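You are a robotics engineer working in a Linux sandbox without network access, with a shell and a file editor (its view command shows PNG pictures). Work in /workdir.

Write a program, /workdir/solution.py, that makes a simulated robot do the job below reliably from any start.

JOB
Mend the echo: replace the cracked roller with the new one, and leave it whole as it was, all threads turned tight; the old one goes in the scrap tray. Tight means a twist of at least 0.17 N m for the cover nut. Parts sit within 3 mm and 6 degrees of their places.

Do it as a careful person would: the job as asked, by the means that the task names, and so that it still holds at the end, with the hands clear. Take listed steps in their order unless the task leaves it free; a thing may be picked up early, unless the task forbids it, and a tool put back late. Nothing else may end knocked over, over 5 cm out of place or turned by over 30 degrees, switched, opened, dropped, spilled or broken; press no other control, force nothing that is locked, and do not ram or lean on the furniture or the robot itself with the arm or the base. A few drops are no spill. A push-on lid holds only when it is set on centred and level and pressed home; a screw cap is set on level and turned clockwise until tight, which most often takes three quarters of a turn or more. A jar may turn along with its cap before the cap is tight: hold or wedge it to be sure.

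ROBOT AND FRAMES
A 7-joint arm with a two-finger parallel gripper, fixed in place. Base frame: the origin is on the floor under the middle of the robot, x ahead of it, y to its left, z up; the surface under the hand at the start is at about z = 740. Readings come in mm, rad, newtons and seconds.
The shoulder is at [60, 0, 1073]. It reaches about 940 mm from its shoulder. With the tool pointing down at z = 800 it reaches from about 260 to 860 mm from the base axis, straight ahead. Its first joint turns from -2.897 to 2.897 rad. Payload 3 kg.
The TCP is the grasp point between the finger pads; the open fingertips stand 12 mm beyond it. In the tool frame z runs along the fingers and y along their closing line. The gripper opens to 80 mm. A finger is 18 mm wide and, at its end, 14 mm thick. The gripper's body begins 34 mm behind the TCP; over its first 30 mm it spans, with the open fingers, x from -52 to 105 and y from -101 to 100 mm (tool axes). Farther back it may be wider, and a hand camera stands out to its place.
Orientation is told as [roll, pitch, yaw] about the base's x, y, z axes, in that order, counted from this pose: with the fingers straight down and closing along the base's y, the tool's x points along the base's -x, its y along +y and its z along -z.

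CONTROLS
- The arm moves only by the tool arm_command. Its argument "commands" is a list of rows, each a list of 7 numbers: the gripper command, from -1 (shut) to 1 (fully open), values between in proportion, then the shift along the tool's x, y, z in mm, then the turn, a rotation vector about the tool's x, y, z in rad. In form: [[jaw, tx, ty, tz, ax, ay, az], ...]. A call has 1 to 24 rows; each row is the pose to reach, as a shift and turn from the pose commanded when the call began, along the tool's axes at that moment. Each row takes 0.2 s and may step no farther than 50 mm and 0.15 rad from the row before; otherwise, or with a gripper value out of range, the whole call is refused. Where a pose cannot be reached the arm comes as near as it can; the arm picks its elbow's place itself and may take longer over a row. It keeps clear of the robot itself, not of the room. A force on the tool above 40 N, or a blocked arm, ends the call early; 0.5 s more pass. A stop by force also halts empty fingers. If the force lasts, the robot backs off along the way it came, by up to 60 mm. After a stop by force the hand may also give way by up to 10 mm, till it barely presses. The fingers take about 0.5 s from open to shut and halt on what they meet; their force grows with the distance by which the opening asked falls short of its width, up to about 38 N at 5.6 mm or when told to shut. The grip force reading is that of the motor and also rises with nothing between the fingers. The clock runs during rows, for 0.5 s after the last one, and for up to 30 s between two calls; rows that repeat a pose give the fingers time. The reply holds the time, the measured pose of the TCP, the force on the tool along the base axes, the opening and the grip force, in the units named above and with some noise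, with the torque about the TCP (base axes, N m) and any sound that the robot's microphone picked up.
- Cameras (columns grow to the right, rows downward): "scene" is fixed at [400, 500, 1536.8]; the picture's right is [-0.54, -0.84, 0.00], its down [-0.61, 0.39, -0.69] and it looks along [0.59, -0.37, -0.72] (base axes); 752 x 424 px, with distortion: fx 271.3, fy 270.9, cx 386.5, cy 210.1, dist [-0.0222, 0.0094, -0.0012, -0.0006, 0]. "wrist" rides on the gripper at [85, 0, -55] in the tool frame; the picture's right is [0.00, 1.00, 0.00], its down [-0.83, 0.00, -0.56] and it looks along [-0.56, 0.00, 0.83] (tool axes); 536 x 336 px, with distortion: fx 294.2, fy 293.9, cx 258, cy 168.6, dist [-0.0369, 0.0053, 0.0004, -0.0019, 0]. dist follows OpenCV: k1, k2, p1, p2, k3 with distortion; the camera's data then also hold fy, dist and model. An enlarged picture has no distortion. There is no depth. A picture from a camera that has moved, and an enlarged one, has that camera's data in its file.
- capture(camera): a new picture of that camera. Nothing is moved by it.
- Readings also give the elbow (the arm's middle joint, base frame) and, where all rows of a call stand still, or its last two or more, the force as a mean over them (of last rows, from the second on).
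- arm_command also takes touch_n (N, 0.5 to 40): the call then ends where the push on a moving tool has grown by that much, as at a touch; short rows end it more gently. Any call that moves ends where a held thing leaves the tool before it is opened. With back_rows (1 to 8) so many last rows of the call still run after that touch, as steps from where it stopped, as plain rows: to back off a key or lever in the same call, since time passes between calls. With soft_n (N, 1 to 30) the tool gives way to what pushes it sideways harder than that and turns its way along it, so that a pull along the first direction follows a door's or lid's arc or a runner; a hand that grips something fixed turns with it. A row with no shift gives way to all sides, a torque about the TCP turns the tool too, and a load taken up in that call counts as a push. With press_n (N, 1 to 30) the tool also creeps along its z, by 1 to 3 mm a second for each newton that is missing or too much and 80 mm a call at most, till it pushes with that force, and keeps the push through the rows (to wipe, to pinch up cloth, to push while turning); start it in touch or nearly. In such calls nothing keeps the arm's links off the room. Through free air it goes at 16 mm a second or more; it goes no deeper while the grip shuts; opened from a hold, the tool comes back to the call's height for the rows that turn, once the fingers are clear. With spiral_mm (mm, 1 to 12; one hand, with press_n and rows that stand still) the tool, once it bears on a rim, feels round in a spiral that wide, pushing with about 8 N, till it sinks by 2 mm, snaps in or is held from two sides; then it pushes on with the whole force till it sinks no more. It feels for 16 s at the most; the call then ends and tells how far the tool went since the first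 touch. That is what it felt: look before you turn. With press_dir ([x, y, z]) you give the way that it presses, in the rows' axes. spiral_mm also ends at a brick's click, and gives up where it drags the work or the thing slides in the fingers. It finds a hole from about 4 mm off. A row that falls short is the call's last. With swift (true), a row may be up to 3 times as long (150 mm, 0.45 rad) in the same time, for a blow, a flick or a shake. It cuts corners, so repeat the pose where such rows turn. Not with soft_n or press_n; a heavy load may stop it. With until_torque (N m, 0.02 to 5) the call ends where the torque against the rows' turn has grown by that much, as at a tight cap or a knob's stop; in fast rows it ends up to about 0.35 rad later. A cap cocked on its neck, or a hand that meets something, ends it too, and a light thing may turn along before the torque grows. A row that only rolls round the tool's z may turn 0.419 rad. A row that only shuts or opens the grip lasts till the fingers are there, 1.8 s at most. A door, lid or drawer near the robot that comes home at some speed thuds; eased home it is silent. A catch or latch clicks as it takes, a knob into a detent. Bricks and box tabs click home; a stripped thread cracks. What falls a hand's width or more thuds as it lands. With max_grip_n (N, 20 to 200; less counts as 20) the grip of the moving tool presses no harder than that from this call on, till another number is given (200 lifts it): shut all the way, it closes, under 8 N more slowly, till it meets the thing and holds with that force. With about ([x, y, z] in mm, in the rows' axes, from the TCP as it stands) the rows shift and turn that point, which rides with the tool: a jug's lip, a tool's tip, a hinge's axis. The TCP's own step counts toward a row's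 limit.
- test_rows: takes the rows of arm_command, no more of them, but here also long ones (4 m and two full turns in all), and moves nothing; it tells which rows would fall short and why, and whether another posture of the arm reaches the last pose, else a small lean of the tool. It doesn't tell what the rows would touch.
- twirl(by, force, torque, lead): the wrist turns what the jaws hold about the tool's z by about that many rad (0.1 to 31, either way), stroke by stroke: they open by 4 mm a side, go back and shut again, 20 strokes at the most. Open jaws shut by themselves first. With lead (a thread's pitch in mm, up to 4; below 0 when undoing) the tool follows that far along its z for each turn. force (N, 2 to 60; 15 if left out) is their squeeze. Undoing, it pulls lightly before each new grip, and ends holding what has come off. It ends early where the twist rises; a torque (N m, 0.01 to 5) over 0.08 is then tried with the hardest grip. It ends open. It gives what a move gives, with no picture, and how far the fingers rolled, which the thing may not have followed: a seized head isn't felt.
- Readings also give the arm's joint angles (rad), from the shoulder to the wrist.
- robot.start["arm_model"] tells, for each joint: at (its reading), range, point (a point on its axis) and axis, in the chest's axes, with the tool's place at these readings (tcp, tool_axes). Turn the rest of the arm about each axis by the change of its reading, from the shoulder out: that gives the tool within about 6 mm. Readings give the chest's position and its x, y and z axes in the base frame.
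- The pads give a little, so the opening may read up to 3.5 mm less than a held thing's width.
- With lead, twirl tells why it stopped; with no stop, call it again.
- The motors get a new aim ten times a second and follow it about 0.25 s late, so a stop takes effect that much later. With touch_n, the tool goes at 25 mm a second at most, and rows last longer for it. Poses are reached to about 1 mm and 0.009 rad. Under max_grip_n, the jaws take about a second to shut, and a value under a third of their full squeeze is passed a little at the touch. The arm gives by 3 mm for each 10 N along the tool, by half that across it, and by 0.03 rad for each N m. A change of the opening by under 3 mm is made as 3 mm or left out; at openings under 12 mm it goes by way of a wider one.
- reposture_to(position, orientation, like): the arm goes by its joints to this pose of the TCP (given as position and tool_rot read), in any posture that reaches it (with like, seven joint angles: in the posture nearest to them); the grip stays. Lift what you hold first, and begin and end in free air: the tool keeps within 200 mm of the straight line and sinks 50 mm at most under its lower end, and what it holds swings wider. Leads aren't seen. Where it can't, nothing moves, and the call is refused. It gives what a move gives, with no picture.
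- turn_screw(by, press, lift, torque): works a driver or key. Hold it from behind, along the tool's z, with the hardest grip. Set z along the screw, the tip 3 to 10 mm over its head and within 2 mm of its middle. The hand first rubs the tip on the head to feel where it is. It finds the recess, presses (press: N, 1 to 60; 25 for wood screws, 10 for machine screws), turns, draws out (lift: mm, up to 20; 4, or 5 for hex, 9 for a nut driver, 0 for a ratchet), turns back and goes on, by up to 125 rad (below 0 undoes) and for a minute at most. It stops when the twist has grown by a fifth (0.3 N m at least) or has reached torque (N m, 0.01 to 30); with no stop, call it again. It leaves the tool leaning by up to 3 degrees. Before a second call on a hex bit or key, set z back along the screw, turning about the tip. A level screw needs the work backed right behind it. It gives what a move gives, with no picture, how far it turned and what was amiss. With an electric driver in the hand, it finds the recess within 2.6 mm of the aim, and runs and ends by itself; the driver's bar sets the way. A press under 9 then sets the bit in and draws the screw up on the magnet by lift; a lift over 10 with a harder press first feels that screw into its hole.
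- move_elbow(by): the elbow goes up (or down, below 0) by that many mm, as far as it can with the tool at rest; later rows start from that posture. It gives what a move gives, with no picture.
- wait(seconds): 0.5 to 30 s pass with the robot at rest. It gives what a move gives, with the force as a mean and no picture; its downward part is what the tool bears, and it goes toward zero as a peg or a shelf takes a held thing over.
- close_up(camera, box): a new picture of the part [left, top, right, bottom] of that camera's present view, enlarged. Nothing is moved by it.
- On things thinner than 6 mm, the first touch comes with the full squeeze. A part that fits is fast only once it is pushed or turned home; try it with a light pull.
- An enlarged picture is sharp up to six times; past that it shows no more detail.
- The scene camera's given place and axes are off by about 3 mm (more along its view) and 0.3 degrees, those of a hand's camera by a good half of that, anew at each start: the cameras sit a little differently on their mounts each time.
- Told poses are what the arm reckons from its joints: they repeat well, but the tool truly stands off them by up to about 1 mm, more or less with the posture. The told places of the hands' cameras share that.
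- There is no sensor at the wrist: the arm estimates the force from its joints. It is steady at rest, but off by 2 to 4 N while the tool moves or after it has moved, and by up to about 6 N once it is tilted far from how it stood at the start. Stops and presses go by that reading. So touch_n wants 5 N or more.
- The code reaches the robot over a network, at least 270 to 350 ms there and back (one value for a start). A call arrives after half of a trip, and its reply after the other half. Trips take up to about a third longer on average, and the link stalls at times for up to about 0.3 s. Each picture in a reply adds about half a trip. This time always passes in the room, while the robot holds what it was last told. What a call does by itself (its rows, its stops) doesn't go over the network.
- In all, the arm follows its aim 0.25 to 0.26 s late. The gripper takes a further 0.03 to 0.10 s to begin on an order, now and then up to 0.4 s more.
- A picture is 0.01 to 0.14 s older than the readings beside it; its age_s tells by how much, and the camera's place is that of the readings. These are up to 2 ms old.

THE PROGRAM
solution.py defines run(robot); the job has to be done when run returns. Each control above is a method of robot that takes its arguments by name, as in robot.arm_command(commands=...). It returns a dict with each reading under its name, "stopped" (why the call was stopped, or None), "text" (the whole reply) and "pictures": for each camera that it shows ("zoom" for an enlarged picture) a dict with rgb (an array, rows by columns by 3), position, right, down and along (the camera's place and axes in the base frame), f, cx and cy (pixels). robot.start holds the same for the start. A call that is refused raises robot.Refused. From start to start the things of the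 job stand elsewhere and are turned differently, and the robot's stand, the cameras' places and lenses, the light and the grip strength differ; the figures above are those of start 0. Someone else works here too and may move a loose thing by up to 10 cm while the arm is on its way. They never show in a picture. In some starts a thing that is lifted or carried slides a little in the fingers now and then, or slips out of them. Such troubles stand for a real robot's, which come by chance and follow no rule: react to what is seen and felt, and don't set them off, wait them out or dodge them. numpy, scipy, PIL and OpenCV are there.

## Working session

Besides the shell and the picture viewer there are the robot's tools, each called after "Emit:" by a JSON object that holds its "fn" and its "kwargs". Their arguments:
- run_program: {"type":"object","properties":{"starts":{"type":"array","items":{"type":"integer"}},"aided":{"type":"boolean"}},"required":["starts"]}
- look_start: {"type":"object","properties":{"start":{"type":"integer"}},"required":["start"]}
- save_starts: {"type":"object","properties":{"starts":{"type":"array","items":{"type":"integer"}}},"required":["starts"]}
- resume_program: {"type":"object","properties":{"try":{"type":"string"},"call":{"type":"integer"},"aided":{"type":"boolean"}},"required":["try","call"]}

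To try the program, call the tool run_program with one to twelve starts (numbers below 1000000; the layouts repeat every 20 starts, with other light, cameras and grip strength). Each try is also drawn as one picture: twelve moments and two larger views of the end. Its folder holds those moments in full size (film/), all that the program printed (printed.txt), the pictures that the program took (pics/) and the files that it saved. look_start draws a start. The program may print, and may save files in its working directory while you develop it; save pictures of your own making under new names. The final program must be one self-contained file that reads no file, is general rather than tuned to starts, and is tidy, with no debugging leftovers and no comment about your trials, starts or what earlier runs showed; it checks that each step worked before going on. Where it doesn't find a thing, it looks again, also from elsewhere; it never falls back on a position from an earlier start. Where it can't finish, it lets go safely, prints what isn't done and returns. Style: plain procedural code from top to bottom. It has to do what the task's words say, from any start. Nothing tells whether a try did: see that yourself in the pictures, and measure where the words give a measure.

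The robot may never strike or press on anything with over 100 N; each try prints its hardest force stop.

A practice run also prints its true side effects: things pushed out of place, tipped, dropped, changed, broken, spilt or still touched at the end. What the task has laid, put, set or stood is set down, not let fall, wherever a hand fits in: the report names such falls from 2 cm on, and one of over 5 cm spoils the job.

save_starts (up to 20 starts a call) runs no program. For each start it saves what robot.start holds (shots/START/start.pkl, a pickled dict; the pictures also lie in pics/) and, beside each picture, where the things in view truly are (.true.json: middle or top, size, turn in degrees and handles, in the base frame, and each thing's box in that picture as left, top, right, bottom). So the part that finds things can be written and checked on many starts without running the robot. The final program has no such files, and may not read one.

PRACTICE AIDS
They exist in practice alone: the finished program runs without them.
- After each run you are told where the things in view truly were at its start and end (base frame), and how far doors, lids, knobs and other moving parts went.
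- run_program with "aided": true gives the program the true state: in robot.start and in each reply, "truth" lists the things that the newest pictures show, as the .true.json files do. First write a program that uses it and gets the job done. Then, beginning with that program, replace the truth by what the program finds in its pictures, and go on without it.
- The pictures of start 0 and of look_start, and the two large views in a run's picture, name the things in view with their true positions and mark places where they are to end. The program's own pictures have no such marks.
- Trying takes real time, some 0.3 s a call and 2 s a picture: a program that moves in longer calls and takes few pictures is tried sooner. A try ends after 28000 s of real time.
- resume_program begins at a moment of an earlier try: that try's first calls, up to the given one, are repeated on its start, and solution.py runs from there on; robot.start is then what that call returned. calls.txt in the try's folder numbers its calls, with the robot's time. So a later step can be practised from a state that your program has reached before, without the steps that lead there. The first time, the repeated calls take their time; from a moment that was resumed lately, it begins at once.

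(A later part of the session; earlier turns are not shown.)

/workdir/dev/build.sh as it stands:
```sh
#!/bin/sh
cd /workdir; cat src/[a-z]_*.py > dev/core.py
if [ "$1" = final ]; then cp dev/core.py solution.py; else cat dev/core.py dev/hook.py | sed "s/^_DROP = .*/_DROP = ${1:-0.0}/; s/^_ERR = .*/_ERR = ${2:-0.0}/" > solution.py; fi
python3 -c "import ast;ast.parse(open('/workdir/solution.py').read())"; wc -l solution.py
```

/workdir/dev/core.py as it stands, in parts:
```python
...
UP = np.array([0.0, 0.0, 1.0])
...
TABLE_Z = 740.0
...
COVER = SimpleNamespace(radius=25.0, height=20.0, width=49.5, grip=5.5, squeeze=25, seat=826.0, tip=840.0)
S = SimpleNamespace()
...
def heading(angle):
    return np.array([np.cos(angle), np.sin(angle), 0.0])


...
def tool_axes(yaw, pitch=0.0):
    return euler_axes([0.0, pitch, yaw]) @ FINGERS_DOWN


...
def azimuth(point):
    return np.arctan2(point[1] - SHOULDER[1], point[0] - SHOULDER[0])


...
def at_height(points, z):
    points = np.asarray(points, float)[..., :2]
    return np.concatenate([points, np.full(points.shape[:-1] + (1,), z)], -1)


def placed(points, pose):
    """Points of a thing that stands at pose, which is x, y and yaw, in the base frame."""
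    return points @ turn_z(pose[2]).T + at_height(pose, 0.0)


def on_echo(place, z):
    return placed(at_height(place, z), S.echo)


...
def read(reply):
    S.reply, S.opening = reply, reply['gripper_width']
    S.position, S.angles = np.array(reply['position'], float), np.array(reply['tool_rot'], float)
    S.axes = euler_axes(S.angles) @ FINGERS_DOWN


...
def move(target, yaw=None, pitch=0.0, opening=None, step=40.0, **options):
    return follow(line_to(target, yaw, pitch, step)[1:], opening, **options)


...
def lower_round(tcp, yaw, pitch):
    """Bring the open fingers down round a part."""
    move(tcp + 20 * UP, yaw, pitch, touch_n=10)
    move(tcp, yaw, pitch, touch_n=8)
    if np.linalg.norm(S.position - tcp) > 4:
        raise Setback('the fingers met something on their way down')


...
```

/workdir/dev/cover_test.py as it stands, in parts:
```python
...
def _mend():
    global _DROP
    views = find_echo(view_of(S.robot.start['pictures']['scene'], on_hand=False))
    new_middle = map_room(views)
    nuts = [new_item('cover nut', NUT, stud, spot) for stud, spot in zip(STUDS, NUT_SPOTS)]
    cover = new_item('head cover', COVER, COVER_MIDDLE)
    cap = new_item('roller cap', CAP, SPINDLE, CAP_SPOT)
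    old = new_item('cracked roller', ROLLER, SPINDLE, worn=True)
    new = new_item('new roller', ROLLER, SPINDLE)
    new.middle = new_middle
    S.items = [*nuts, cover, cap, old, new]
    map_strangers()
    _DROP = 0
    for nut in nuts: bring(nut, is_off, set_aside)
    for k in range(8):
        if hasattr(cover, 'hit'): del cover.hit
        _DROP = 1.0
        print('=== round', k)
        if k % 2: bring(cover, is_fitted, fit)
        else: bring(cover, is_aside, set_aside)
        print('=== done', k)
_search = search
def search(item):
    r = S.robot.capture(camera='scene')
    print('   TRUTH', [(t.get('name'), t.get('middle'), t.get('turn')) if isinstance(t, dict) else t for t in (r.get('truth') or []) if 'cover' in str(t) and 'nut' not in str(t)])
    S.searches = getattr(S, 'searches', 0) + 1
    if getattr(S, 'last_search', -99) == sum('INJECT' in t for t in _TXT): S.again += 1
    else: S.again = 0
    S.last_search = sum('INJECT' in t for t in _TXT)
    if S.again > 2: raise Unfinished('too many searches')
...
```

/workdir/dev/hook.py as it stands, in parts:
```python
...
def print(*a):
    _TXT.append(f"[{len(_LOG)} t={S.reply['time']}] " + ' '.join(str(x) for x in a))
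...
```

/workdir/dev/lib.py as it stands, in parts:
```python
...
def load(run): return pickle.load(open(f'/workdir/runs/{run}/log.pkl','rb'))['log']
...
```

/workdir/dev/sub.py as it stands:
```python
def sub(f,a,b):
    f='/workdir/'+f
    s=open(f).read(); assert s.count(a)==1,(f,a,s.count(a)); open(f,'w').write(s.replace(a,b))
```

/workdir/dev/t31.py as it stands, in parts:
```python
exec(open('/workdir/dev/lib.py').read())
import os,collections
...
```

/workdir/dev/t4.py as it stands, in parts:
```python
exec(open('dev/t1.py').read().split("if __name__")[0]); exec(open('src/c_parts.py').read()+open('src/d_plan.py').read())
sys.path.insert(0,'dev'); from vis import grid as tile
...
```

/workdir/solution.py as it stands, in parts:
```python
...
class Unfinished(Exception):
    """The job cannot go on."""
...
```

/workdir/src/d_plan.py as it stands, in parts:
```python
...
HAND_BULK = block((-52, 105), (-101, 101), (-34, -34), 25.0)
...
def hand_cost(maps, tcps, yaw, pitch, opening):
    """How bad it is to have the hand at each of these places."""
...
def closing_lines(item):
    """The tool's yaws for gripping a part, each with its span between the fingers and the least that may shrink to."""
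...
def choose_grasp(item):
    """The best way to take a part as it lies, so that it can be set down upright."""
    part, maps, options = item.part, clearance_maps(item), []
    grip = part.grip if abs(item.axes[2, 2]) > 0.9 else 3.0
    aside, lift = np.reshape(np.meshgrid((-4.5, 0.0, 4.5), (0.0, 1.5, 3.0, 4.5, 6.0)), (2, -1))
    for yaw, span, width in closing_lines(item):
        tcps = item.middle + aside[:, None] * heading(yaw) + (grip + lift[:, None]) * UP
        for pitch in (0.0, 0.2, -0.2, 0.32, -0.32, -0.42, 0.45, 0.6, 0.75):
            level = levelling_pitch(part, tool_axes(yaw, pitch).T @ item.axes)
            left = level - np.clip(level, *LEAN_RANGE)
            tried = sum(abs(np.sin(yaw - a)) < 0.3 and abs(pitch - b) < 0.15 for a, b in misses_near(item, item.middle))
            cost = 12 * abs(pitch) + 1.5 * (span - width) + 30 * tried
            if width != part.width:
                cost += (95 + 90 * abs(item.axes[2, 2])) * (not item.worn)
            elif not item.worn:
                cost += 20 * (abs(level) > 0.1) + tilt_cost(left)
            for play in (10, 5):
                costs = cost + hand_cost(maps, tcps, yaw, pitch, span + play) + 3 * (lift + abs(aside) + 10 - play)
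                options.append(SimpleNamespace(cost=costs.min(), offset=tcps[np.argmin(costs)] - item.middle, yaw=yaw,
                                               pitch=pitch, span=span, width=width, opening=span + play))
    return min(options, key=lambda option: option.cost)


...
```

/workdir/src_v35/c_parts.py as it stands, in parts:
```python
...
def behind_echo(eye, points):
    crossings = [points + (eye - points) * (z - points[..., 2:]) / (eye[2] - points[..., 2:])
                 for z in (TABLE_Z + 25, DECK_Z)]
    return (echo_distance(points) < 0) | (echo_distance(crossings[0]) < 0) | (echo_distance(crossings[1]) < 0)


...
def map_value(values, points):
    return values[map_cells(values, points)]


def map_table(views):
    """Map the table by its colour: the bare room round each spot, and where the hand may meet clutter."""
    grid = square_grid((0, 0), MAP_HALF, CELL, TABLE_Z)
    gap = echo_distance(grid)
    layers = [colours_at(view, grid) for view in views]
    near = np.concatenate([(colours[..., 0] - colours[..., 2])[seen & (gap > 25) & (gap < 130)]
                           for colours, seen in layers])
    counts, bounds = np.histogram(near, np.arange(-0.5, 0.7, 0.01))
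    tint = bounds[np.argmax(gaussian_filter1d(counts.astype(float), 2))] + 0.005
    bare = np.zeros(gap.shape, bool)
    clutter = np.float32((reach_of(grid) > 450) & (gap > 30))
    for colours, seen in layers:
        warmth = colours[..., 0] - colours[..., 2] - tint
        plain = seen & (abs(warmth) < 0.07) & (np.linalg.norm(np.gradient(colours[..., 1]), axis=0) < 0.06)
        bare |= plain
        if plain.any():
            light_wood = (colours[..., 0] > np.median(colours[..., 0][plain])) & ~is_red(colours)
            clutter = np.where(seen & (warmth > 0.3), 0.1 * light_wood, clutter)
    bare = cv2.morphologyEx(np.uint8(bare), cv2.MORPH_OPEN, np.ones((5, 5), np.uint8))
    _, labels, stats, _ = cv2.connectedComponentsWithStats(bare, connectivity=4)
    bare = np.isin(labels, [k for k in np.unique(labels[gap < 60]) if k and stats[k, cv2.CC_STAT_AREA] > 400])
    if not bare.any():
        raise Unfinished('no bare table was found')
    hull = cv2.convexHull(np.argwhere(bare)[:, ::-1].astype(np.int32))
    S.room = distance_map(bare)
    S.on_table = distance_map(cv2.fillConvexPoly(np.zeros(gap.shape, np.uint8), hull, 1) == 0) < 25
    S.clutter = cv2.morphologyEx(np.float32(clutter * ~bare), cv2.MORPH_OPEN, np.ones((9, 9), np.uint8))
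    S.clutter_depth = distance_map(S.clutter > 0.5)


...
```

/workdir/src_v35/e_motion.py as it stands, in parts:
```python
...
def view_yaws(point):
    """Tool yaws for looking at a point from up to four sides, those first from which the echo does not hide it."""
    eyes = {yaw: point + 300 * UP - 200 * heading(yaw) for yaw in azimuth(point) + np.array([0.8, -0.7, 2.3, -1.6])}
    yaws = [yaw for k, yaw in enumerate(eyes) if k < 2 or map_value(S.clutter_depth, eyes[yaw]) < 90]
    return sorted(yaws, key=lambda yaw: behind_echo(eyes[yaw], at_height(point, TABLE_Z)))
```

```bash
cd /workdir && python3 - <<'E'
import pickle,glob,numpy as np,os
np.set_printoptions(precision=1,suppress=True,linewidth=200)
from scipy.spatial.transform import Rotation as Ro
for p in ('036_start147','037_start67'):
    d=pickle.load(open('runs/'+p+'/log.pkl','rb'))['log']; last=None
    for k,e in enumerate(d):
        th=e['reply'].get('truth')
        if th:
            th=th['things'] if isinstance(th,dict) else th
            x=[q for q in th if q['name']=='echo leaflet']
            if x and (last is None or np.linalg.norm(np.subtract(x[0]['centre'],last))>1.5):
                if last is None: print(x[0])
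                last=x[0]['centre']; print(p,k,last,x[0]['yaw'])
                if k>50:
                    for j in range(k-9,k):
                        r=d[j]['reply']
                        if 'position' in r: print('     ',j,'>'.join(d[j]['stack'][2:7]),r['position'],round(r['tool_rot'][2]-np.arctan2(r['position'][1],r['position'][0]-60),2),r['wrist_force'])
E
```

```text
{'name': 'echo leaflet', 'centre': [775.0, 487.0, 873.0], 'size': [420.0, 193.0, 265.0], 'yaw': -51.0, 'tilt': 0, 'foot_top_z': [740.0, 1005.0]}
036_start147 8 [775.0, 487.0, 873.0] -51.0
036_start147 484 [784.0, 489.0, 873.0] -51.0
      475 put_cover_on>bring>take_stock>find>search [625.7, 93.3, 909.9] -1.71 [-0.4, 0.3, 2.0]
      476 put_cover_on>bring>take_stock>find>search [655.2, 229.8, 909.0] -0.38 [-0.8, -0.1, 1.6]
      477 put_cover_on>bring>take_stock>find>search [681.4, 354.8, 910.7] 0.86 [-0.8, 1.5, 0.9]
      479 put_cover_on>bring>take_stock>find>search [626.6, 429.7, 910.7] -0.76 [0.5, -0.5, 1.6]
      481 put_cover_on>bring>take_stock>find>search [692.1, 416.5, 909.9] 0.81 [-1.1, 0.7, 1.6]
      482 put_cover_on>bring>take_stock>find>search [757.6, 405.1, 911.1] 2.36 [-1.1, -0.1, 0.9]
{'name': 'echo leaflet', 'centre': [775.0, 487.0, 873.0], 'size': [420.0, 193.0, 265.0], 'yaw': -51.0, 'tilt': 0, 'foot_top_z': [740.0, 1005.0]}
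037_start67 8 [775.0, 487.0, 873.0] -51.0
037_start67 413 [794.0, 495.0, 873.0] -54.0
      405 bring>take_stock>find>search>search [691.1, 46.4, 910.4] 0.33 [-1.3, -0.3, 0.5]
      406 bring>take_stock>find>search>search [665.1, 103.1, 909.9] -1.71 [-0.8, 0.1, -0.6]
      408 bring>take_stock>find>search>search [695.5, 239.5, 909.6] -0.38 [-1.9, 0.3, 0.6]
      409 bring>take_stock>find>search>search [724.0, 364.5, 909.7] 0.86 [-2.7, 0.2, -1.0]
      411 bring>take_stock>find>search>search [671.0, 440.2, 910.5] -0.76 [-1.0, -0.9, 0.4]
```

```bash
cd /workdir && python3 - <<'E'
exec(open('dev/sub.py').read())
sub('src/d_plan.py','''    aside, lift = np.reshape(np.meshgrid((-4.5, 0.0, 4.5), (0.0, 1.5, 3.0, 4.5, 6.0)), (2, -1))
    for yaw, span, width in closing_lines(item):
        tcps = item.middle + aside[:, None] * heading(yaw) + (grip + lift[:, None]) * UP
''','''    asides = np.arange(-48.0, 49.0, 12.0) if part is COVER else (-4.5, 0.0, 4.5)
    aside, lift = np.reshape(np.meshgrid(asides, (0.0, 1.5, 3.0, 4.5, 6.0)), (2, -1))
    for yaw, span, width in closing_lines(item):
        along = item.axes[:, 0] if part is COVER else heading(yaw)
        tcps = item.middle + aside[:, None] * along + (grip + lift[:, None]) * UP
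''')
sub('src/d_plan.py','''                costs = cost + hand_cost(maps, tcps, yaw, pitch, span + play) + 3 * (lift + abs(aside) + 10 - play)
''','''                costs = cost + 3 * (lift + 10 - play) + 6.5 * np.sqrt(abs(aside))
                costs += hand_cost(maps, tcps, yaw, pitch, span + play)
''')
sub('src/g_job.py','''    move(tcp, yaw, pitch, touch_n=8)
    if np''','''    move(tcp, yaw, pitch, step=2.5, touch_n=8)
    if np''')
E
dev/build.sh final >/dev/null; cat > dev/replay.py <<'E'
import pickle,sys,numpy as np,importlib.util
def load(run, upto='take_cover_off'):
    spec=importlib.util.spec_from_file_location('core','/workdir/dev/core.py'); m=importlib.util.module_from_spec(spec); spec.loader.exec_module(m)
    D=pickle.load(open(f'/workdir/runs/{run}/log.pkl','rb')); log=D['log']
    class R:
        start=D['start']; Refused=type('Refused',(Exception,),{}); k=0
        def __getattr__(s,name):
            def call(**kw):
                while log[R.k]['name']!=name: R.k+=1
                R.k+=1; return log[R.k-1]['reply']
            return call
    class Stop(BaseException): pass
    def stop(*a): raise Stop
    m.take_cover_off=stop; m.mind_elbow=lambda:None
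    try: m.run(R())
    except Stop: pass
    return m,log
E
cat > dev/t33.py <<'E'
import sys; sys.path.insert(0,'/workdir/dev')
from replay import *; import cv2
ims=[]
for run in sys.argv[1:]:
    m,log=load(run); S=m.S
    im=np.dstack([np.uint8(S.room>0)*120,np.uint8(np.minimum(S.clutter_depth,250)),np.uint8(S.clutter*100)])
    P=lambda q:(int((q[0]/1000+1)*250),int((q[1]/1000+1)*250))
    cv2.polylines(im,[np.array([P(m.on_echo(c,0)) for c in((-120,-80),(120,-80),(120,80),(-120,80))])],True,(255,255,255))
    seen=set()
    for e in log:
        th=e['reply'].get('truth') or []
        th=th['things'] if isinstance(th,dict) else th
        for q in th:
            if 'leaflet' in q['name'] and q['name'] not in seen:
                seen.add(q['name']); a,b=np.array(q['size'][:2])/2
                cv2.polylines(im,[np.array([P(m.placed(np.array([x,y,0.]),(*q['centre'][:2],np.radians(q['yaw'])))) for x,y in((-a,-b),(a,-b),(a,b),(-a,b))])],True,(255,0,255))
    im=cv2.resize(im[175:,225:][::-1],None,fx=1.5,fy=1.5); cv2.putText(im,run,(4,14),0,0.5,(255,255,255)); ims.append(im)
cv2.imwrite('/workdir/dev/o1.png',np.hstack(ims))
E
python3 dev/t33.py 036_start147 036_start149 036_start145 036_start143
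```

```text
(no output)
```

View /workdir/dev/o1.png

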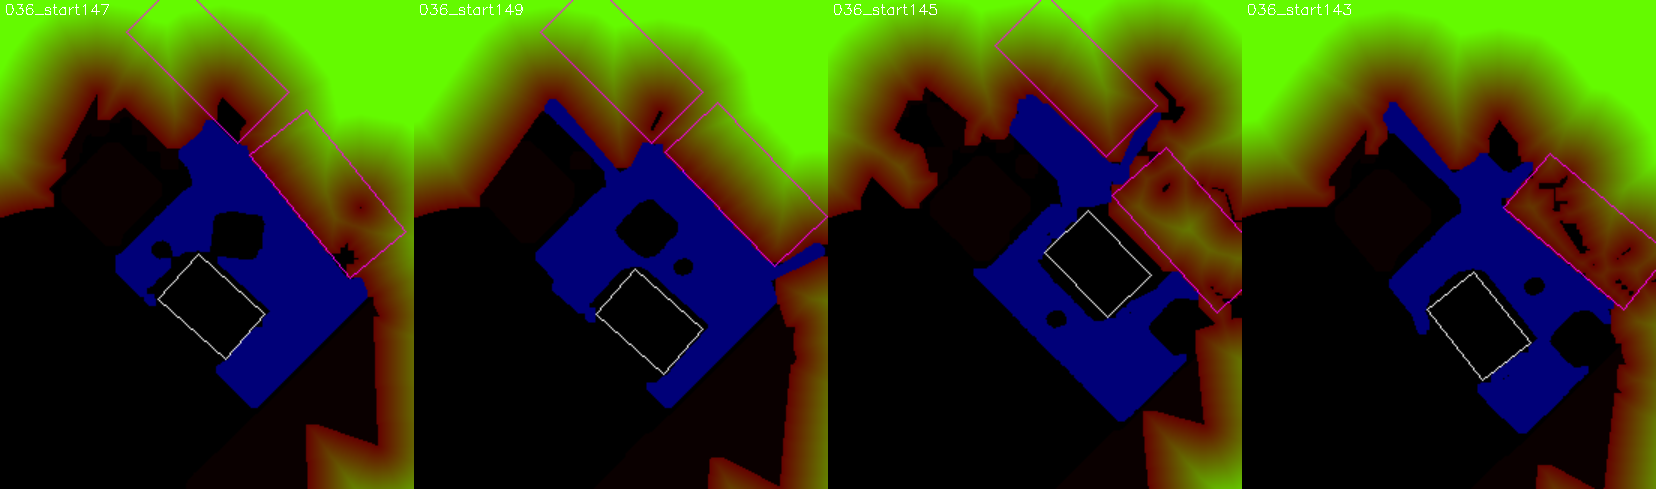

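```bash
cd /workdir && python3 - <<'E'
exec(open('dev/sub.py').read())
sub('src/c_parts.py','''    S.clutter = cv2.morphologyEx(np.float32(clutter * ~bare), cv2.MORPH_OPEN, np.ones((9, 9), np.uint8))
''','''    clutter = cv2.morphologyEx(np.float32(clutter * ~bare), cv2.MORPH_OPEN, np.ones((9, 9), np.uint8))
    S.clutter = cv2.morphologyEx(clutter, cv2.MORPH_CLOSE, np.ones((15, 15), np.uint8)) * ~bare
''')
sub('src/e_motion.py','''    eyes = {yaw: point + 300 * UP - 200 * heading(yaw) for yaw in azimuth(point) + np.array([0.8, -0.7, 2.3, -1.6])}
    yaws = [yaw for k, yaw in enumerate(eyes) if k < 2 or map_value(S.clutter_depth, eyes[yaw]) < 90]
    return sorted(yaws, key=lambda yaw: behind_echo(eyes[yaw], at_height(point, TABLE_Z)))
''','''    near, far = azimuth(point) + np.array([(0.8, -0.7), (2.3, -1.6)])
    hands = {yaw: point - 65 * heading(yaw) + HAND_BULK @ tool_axes(yaw).T for yaw in far}
    yaws = [*near, *(yaw for yaw in far if map_value(S.clutter_depth, hands[yaw]).max() < 125)]
    return sorted(yaws, key=lambda yaw: behind_echo(point + 300 * UP - 200 * heading(yaw), at_height(point, TABLE_Z)))
''')
E
dev/build.sh final >/dev/null; cat > dev/t34.py <<'E'
import sys; sys.path.insert(0,'/workdir/dev')
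from replay import *
from multiprocessing import Pool
def f(run):
    m,log=load(run); S=m.S; out=[]
    pts={}
    for e in log:
        if 'state' in e:
            for it in e['state']['items']:
                if it['middle'][2]<770: pts[(it['name'],)+tuple((it['middle'][:2]/30).round())]=it['middle']
    for k,p in pts.items():
        ys=m.view_yaws(p); hid=[bool(m.behind_echo(p+300*m.UP-200*m.heading(y),m.at_height(p,740))) for y in ys[:2]]
        dep=[int(m.map_value(S.clutter_depth,p-65*m.heading(y)+m.HAND_BULK@m.tool_axes(y).T).max()) for y in m.azimuth(p)+np.array([0.8,-0.7,2.3,-1.6])]
        rel=[round(float(y-m.azimuth(p)),1) for y in ys[:2]]
        if any(hid) or rel!=[0.8,-0.7] or max(dep[:2])>80: out.append((k[0],rel,hid,dep))
    return run,out
if __name__=='__main__':
    for r in Pool(6).imap(f,sys.argv[1:]): print(*r)
E
nproc; OMP_NUM_THREADS=1 python3 dev/t34.py $(cd runs; ls -d 035* 034* 023_start118 023_start119)
```

```text
2
023_start118 []
023_start119 []
034_start107 []
034_start117 []
034_start121 []
034_start123 []
034_start131 []
034_start135 []
035_start140 []
035_start142 []
035_start144 []
035_start145 []
035_start146 []
035_start148 []
035_start149 []
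035_start150 []
035_start152 []
035_start153 []
035_start154 []
035_start156 []
```

```bash
cd /workdir && python3 - <<'E'
exec(open('dev/sub.py').read())
s=open('dev/cover_test.py').read()
s=s[:s.index('_search = search')]
open('dev/cover_test.py','w').write(s)
open('dev/stop_flipped.py','w').write('''
_search = search
def search(item):
    th = S.robot.capture(camera='wrist').get('truth') or []
    th = th['things'] if isinstance(th, dict) else th
    if any(t['name'] == 'head cover' and t['tilt'] > 100 for t in th): raise Unfinished('FLIPPED')
    _search(item)
''')
E
dev/build.sh && cat dev/cover_test.py dev/stop_flipped.py | sed 's/range(8)/range(6)/' >> solution.py
```

```text
1590 solution.py
```

Emit:
{"fn": "run_program", "kwargs": {"starts": [64,66,70,74,75,77], "aided": true}}

```text
start 64: the program ran to its end; ended at 1329 s after 481 calls; force stops 0; side effects: none; picture: runs/038_start64/film.png
truly, at the start (base frame, mm): tape echo middle [585.0, 65.0, 794.0], turned -52.0 degrees; new roller middle [657.0, 274.0, 747.0], turned -77.0 degrees; head cover middle [570.0, 53.0, 826.0], turned -52.0 degrees; cover nut middle [509.0, 130.0, 844.0], turned -52.0 degrees; cover nut middle [630.0, -24.0, 844.0], turned -52.0 degrees; cracked roller middle [592.0, 24.0, 811.0], turned -52.0 degrees; scrap tray top [749.0, 196.0, 744.0], turned 141.0 degrees
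truly, at the end (base frame, mm): tape echo middle [585.0, 64.0, 794.0], turned -52.0 degrees; new roller middle [657.0, 274.0, 747.0], turned -77.0 degrees; head cover middle [526.0, 280.0, 750.0], turned 10.0 degrees; roller cap middle [591.0, 24.0, 825.0], turned -52.0 degrees; cover nut middle [582.0, 120.0, 809.0], turned -133.0 degrees; cover nut middle [644.0, 45.0, 809.0], turned 56.0 degrees; cracked roller middle [591.0, 24.0, 811.0], turned -52.0 degrees; scrap tray top [749.0, 196.0, 744.0], turned 141.0 degrees; scrap tray middle [749.0, 196.0, 753.0], turned 141.0 degrees
[478 t=1324.9] Not done: FLIPPED. Not in place: cover nut, cover nut, head cover, cracked roller, new roller

start 66: the program ran to its end; ended at 728 s after 276 calls; force stops 0; side effects: none; picture: runs/038_start66/film.png
truly, at the start (base frame, mm): tape echo middle [536.0, 388.0, 794.0], turned -1.0 degrees; new roller middle [564.0, 141.0, 747.0], turned -152.0 degrees; head cover middle [535.0, 369.0, 826.0], turned -1.0 degrees; cover nut middle [437.0, 371.0, 844.0], turned -1.0 degrees; cover nut middle [633.0, 367.0, 844.0], turned -1.0 degrees; scrap tray top [693.0, 205.0, 744.0], turned -45.0 degrees; caddy middle [187.0, 540.0, 766.0], turned -45.0 degrees; head cleaner bottle middle [163.0, 750.0, 780.0], turned -45.0 degrees; duster middle [21.0, 737.0, 756.0], its own corners [[-70.0, 809.0, 742.0], [-50.0, 704.0, 741.0], [28.0, 612.0, 741.0], [74.0, 780.0, 741.0]], 29% lying open; swab tube middle [81.0, 838.0, 780.0], turned -45.0 degrees
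truly, at the end (base frame, mm): tape echo middle [535.0, 388.0, 794.0], turned -1.0 degrees; new roller middle [564.0, 141.0, 747.0], turned -152.0 degrees; head cover middle [488.0, 250.0, 750.0], turned -8.0 degrees; roller cap middle [571.0, 368.0, 825.0], turned -1.0 degrees; cover nut middle [491.0, 421.0, 809.0], turned -64.0 degrees; cover nut middle [588.0, 421.0, 809.0], turned -45.0 degrees; cracked roller middle [571.0, 368.0, 811.0], turned -1.0 degrees; scrap tray top [693.0, 205.0, 744.0], turned -45.0 degrees; scrap tray middle [693.0, 205.0, 753.0], turned -45.0 degrees; echo leaflet middle [745.0, 547.0, 873.0], turned -45.0 degrees
[273 t=723.6] Not done: FLIPPED. Not in place: cover nut, cover nut, head cover, cracked roller, new roller

start 70: the program ran to its end; ended at 481 s after 200 calls; force stops 0; side effects: none; picture: runs/038_start70/film.png
truly, at the start (base frame, mm): tape echo middle [545.0, 135.0, 794.0], turned -24.0 degrees; new roller middle [442.0, 293.0, 747.0], turned -52.0 degrees; head cover middle [537.0, 117.0, 826.0], turned -24.0 degrees; cover nut middle [447.0, 157.0, 844.0], turned -24.0 degrees; cover nut middle [626.0, 78.0, 844.0], turned -24.0 degrees; scrap tray top [799.0, 28.0, 744.0], turned -45.0 degrees; caddy middle [293.0, 363.0, 766.0], turned -45.0 degrees; head cleaner bottle middle [269.0, 573.0, 780.0], turned -45.0 degrees; duster middle [127.0, 560.0, 756.0], its own corners [[36.0, 632.0, 742.0], [56.0, 527.0, 741.0], [134.0, 435.0, 741.0], [180.0, 603.0, 741.0]], 29% lying open
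truly, at the end (base frame, mm): tape echo middle [544.0, 135.0, 794.0], turned -24.0 degrees; new roller middle [442.0, 293.0, 747.0], turned -52.0 degrees; head cover middle [518.0, 0.0, 750.0], turned -19.0 degrees; roller cap middle [569.0, 102.0, 825.0], turned -24.0 degrees; cover nut middle [516.0, 184.0, 809.0], turned -86.0 degrees; cover nut middle [606.0, 145.0, 809.0], turned -69.0 degrees; cracked roller middle [569.0, 102.0, 811.0], turned -24.0 degrees; scrap tray top [799.0, 28.0, 744.0], turned -45.0 degrees; scrap tray middle [799.0, 28.0, 753.0], turned -45.0 degrees; echo leaflet middle [817.0, 288.0, 873.0], turned -41.0 degrees; caddy middle [293.0, 363.0, 766.0], turned -45.0 degrees
[197 t=476.7] Not done: FLIPPED. Not in place: cover nut, cover nut, head cover, cracked roller, new roller

start 74: the program ran to its end; ended at 574 s after 216 calls; force stops 0; side effects: none; picture: runs/038_start74/film.png
truly, at the start (base frame, mm): tape echo middle [586.0, 262.0, 794.0], turned -36.0 degrees; new roller middle [451.0, 146.0, 747.0], turned -24.0 degrees; head cover middle [574.0, 246.0, 826.0], turned -36.0 degrees; cover nut middle [495.0, 304.0, 844.0], turned -36.0 degrees; cover nut middle [653.0, 188.0, 844.0], turned -36.0 degrees; scrap tray top [774.0, 109.0, 744.0], turned -79.0 degrees; caddy middle [328.0, 399.0, 766.0], turned -45.0 degrees
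truly, at the end (base frame, mm): tape echo middle [585.0, 261.0, 794.0], turned -36.0 degrees; new roller middle [451.0, 146.0, 747.0], turned -24.0 degrees; head cover middle [551.0, 100.0, 750.0], turned -41.0 degrees; roller cap middle [603.0, 224.0, 825.0], turned -36.0 degrees; cover nut middle [558.0, 320.0, 809.0], turned -44.0 degrees; cover nut middle [648.0, 258.0, 809.0], turned 69.0 degrees; cracked roller middle [603.0, 224.0, 811.0], turned -36.0 degrees; scrap tray top [774.0, 109.0, 744.0], turned -79.0 degrees; scrap tray middle [774.0, 109.0, 753.0], turned -79.0 degrees; echo leaflet middle [867.0, 323.0, 873.0], turned -38.0 degrees; caddy middle [328.0, 399.0, 766.0], turned -45.0 degrees
[213 t=569.3] Not done: FLIPPED. Not in place: cover nut, cover nut, head cover, cracked roller, new roller

start 75: the program ran to its end; ended at 1463 s after 529 calls; force stops 0; side effects: none; picture: runs/038_start75/film.png
truly, at the start (base frame, mm): tape echo middle [465.0, 279.0, 794.0], turned -33.0 degrees; new roller middle [457.0, 21.0, 747.0], turned 147.0 degrees; head cover middle [454.0, 262.0, 826.0], turned -33.0 degrees; cover nut middle [372.0, 316.0, 844.0], turned -33.0 degrees; cover nut middle [536.0, 209.0, 844.0], turned -33.0 degrees; scrap tray top [577.0, 42.0, 744.0], turned -29.0 degrees; caddy middle [222.0, 434.0, 766.0], turned -45.0 degrees; head cleaner bottle middle [198.0, 643.0, 780.0], turned -45.0 degrees; duster middle [57.0, 630.0, 756.0], its own corners [[-35.0, 703.0, 742.0], [-15.0, 598.0, 741.0], [63.0, 506.0, 741.0], [109.0, 674.0, 741.0]], 29% lying open; swab tube middle [117.0, 732.0, 780.0], turned -45.0 degrees; dust brush middle [74.0, 774.0, 776.0], turned -45.0 degrees
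truly, at the end (base frame, mm): tape echo middle [464.0, 278.0, 794.0], turned -33.0 degrees; new roller middle [457.0, 21.0, 747.0], turned 147.0 degrees; head cover middle [454.0, 262.0, 826.0], turned -33.0 degrees; cover nut middle [444.0, 331.0, 809.0], turned 42.0 degrees; cover nut middle [527.0, 278.0, 809.0], turned -107.0 degrees; scrap tray top [577.0, 42.0, 744.0], turned -29.0 degrees; caddy middle [222.0, 434.0, 766.0], turned -45.0 degrees; scrap tray middle [577.0, 42.0, 753.0], turned -29.0 degrees; echo leaflet middle [753.0, 408.0, 873.0], turned -49.0 degrees
[526 t=1453.0] The new roller is in, the echo is closed and the cracked roller is in the scrap tray.

start 77: the program ran to its end; ended at 346 s after 151 calls; force stops 0; side effects: none; picture: runs/038_start77/film.png
truly, at the start (base frame, mm): tape echo middle [178.0, 459.0, 794.0], turned 46.0 degrees; new roller middle [-28.0, 510.0, 747.0], turned -169.0 degrees; head cover middle [192.0, 446.0, 826.0], turned 46.0 degrees; cover nut middle [124.0, 375.0, 844.0], turned 46.0 degrees; cover nut middle [260.0, 516.0, 844.0], turned 46.0 degrees; scrap tray top [395.0, 585.0, 744.0], turned 0.0 degrees; scrap tray middle [395.0, 585.0, 753.0], turned 0.0 degrees
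truly, at the end (base frame, mm): tape echo middle [178.0, 459.0, 794.0], turned 46.0 degrees; new roller middle [-29.0, 510.0, 747.0], turned -168.0 degrees; head cover middle [11.0, 548.0, 757.0], turned 87.0 degrees; roller cap middle [218.0, 471.0, 825.0], turned 46.0 degrees; cover nut middle [123.0, 449.0, 809.0], turned 0.0 degrees; cover nut middle [189.0, 520.0, 809.0], turned -178.0 degrees; cracked roller middle [217.0, 471.0, 811.0], turned 46.0 degrees; scrap tray top [395.0, 585.0, 744.0], turned 0.0 degrees; scrap tray middle [395.0, 585.0, 753.0], turned 0.0 degrees
[148 t=341.7] Not done: FLIPPED. Not in place: cover nut, cover nut, head cover, cracked roller, new roller
```

```bash
cd /workdir && cat dev/build.sh && python3 dev/cov.py '038*' | head -120; wc -l src/*.py
```

```text
#!/bin/sh
cd /workdir; cat src/[a-z]_*.py > dev/core.py
if [ "$1" = final ]; then cp dev/core.py solution.py; else cat dev/core.py dev/hook.py | sed "s/^_DROP = .*/_DROP = ${1:-0.0}/; s/^_ERR = .*/_ERR = ${2:-0.0}/" > solution.py; fi
python3 -c "import ast;ast.parse(open('/workdir/solution.py').read())"; wc -l solution.py
038_start64
   138 from [  1. -25. 867.] yaw 0 -> (array([ -0., -25., 826.]), 0, 'tilt', 0) ['=== done 0']
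   192 from [-173.   65.  839.] yaw 66 -> (array([-199.,   81.,  750.]), 79, 'tilt', 0) ['=== done 1']
   272 from [-117.   36.  859.] yaw 44 -> (array([-159.,   17.,  789.]), 14, 'tilt', 30) ['HC slipped out of ', '=== done 2', 'choose_drag [-230.79   55.51  750.  ] [10. 20.  0.] [488.42 284.74 773.55] 1.68 0.2', 'there was no room to take HC']
   372 from [-169.   45.  846.] yaw 59 -> (array([-227.,   63.,  750.]), 89, 'tilt', 0) ['HC slipped out of ', '=== done 3']
   470 from [-154.   57.  839.] yaw 59 -> (array([-206.,   82.,  750.]), 62, 'tilt', 180) ['Not done: FLIPPED. Not in place: cover nut, co']
038_start66
   134 from [ -50. -141.  838.] yaw -32 -> (array([ -85., -243.,  750.]), -18, 'tilt', 0) ['=== done 0']
   171 from [ -77. -222.  808.] yaw -17 -> (array([ -85., -243.,  750.]), -20, 'tilt', 0) ['=== done 1']
   228 from [ -50. -139.  839.] yaw -32 -> (array([-100., -248.,  750.]), -26, 'tilt', 0) ['=== done 2']
   266 from [  1. -25. 866.] yaw 0 -> (array([ -45., -144.,  750.]), -7, 'tilt', 180) ['Not done: FLIPPED. Not in place: cover nut, co']
038_start70
   132 from [ 35. -53. 883.] yaw 4 -> (array([  2., -32., 823.]), 5, 'tilt', 15) ['=== done 0']
   190 from [ -0. -25. 882.] yaw 0 -> (array([  31., -139.,  750.]), 5, 'tilt', 180) ['Not done: FLIPPED. Not in place: cover nut, co']
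038_start74
   152 from [ -1. -25. 884.] yaw 0 -> (array([ -1., -26., 826.]), 0, 'tilt', 0) ['=== done 0']
   206 from [ 45. -66. 884.] yaw -3 -> (array([  68., -156.,  750.]), -4, 'tilt', 180) ['Not done: FLIPPED. Not in place: cover nut, co']
038_start75
   138 from [ 81. -14. 884.] yaw -12 -> (array([ 40., -20., 829.]), -6, 'tilt', 11) ['=== done 0']
   192 from [204.   5. 852.] yaw -31 -> (array([239.,  11., 750.]), -37, 'tilt', 0) ['=== done 1']
   249 from [161.  -2. 884.] yaw -25 -> (array([228.,  72., 750.]), -36, 'tilt', 0) ['=== done 2', ' met something on their way down']
   305 from [236.  65. 815.] yaw -36 -> (array([229.,  74., 750.]), -33, 'tilt', 0) [' met something on their way down', '=== done 3']
   388 from [ -1. -25. 863.] yaw 0 -> (array([  1., -25., 826.]), 0, 'tilt', 0) ['=== done 4']
   442 from [ 21. -21. 863.] yaw -3 -> (array([ 58., -11., 829.]), 2, 'tilt', 28) ['=== done 5']
038_start77
   140 from [ -4. 169. 848.] yaw 61 -> (array([-51., 177., 757.]), 41, 'tilt', 162) ['Not done: FLIPPED. Not in place: cover nut, co']
  146 src/a_head.py
  206 src/b_vision.py
  196 src/c_parts.py
  238 src/d_plan.py
  135 src/e_motion.py
  219 src/f_find.py
  377 src/g_job.py
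 1517 total
```

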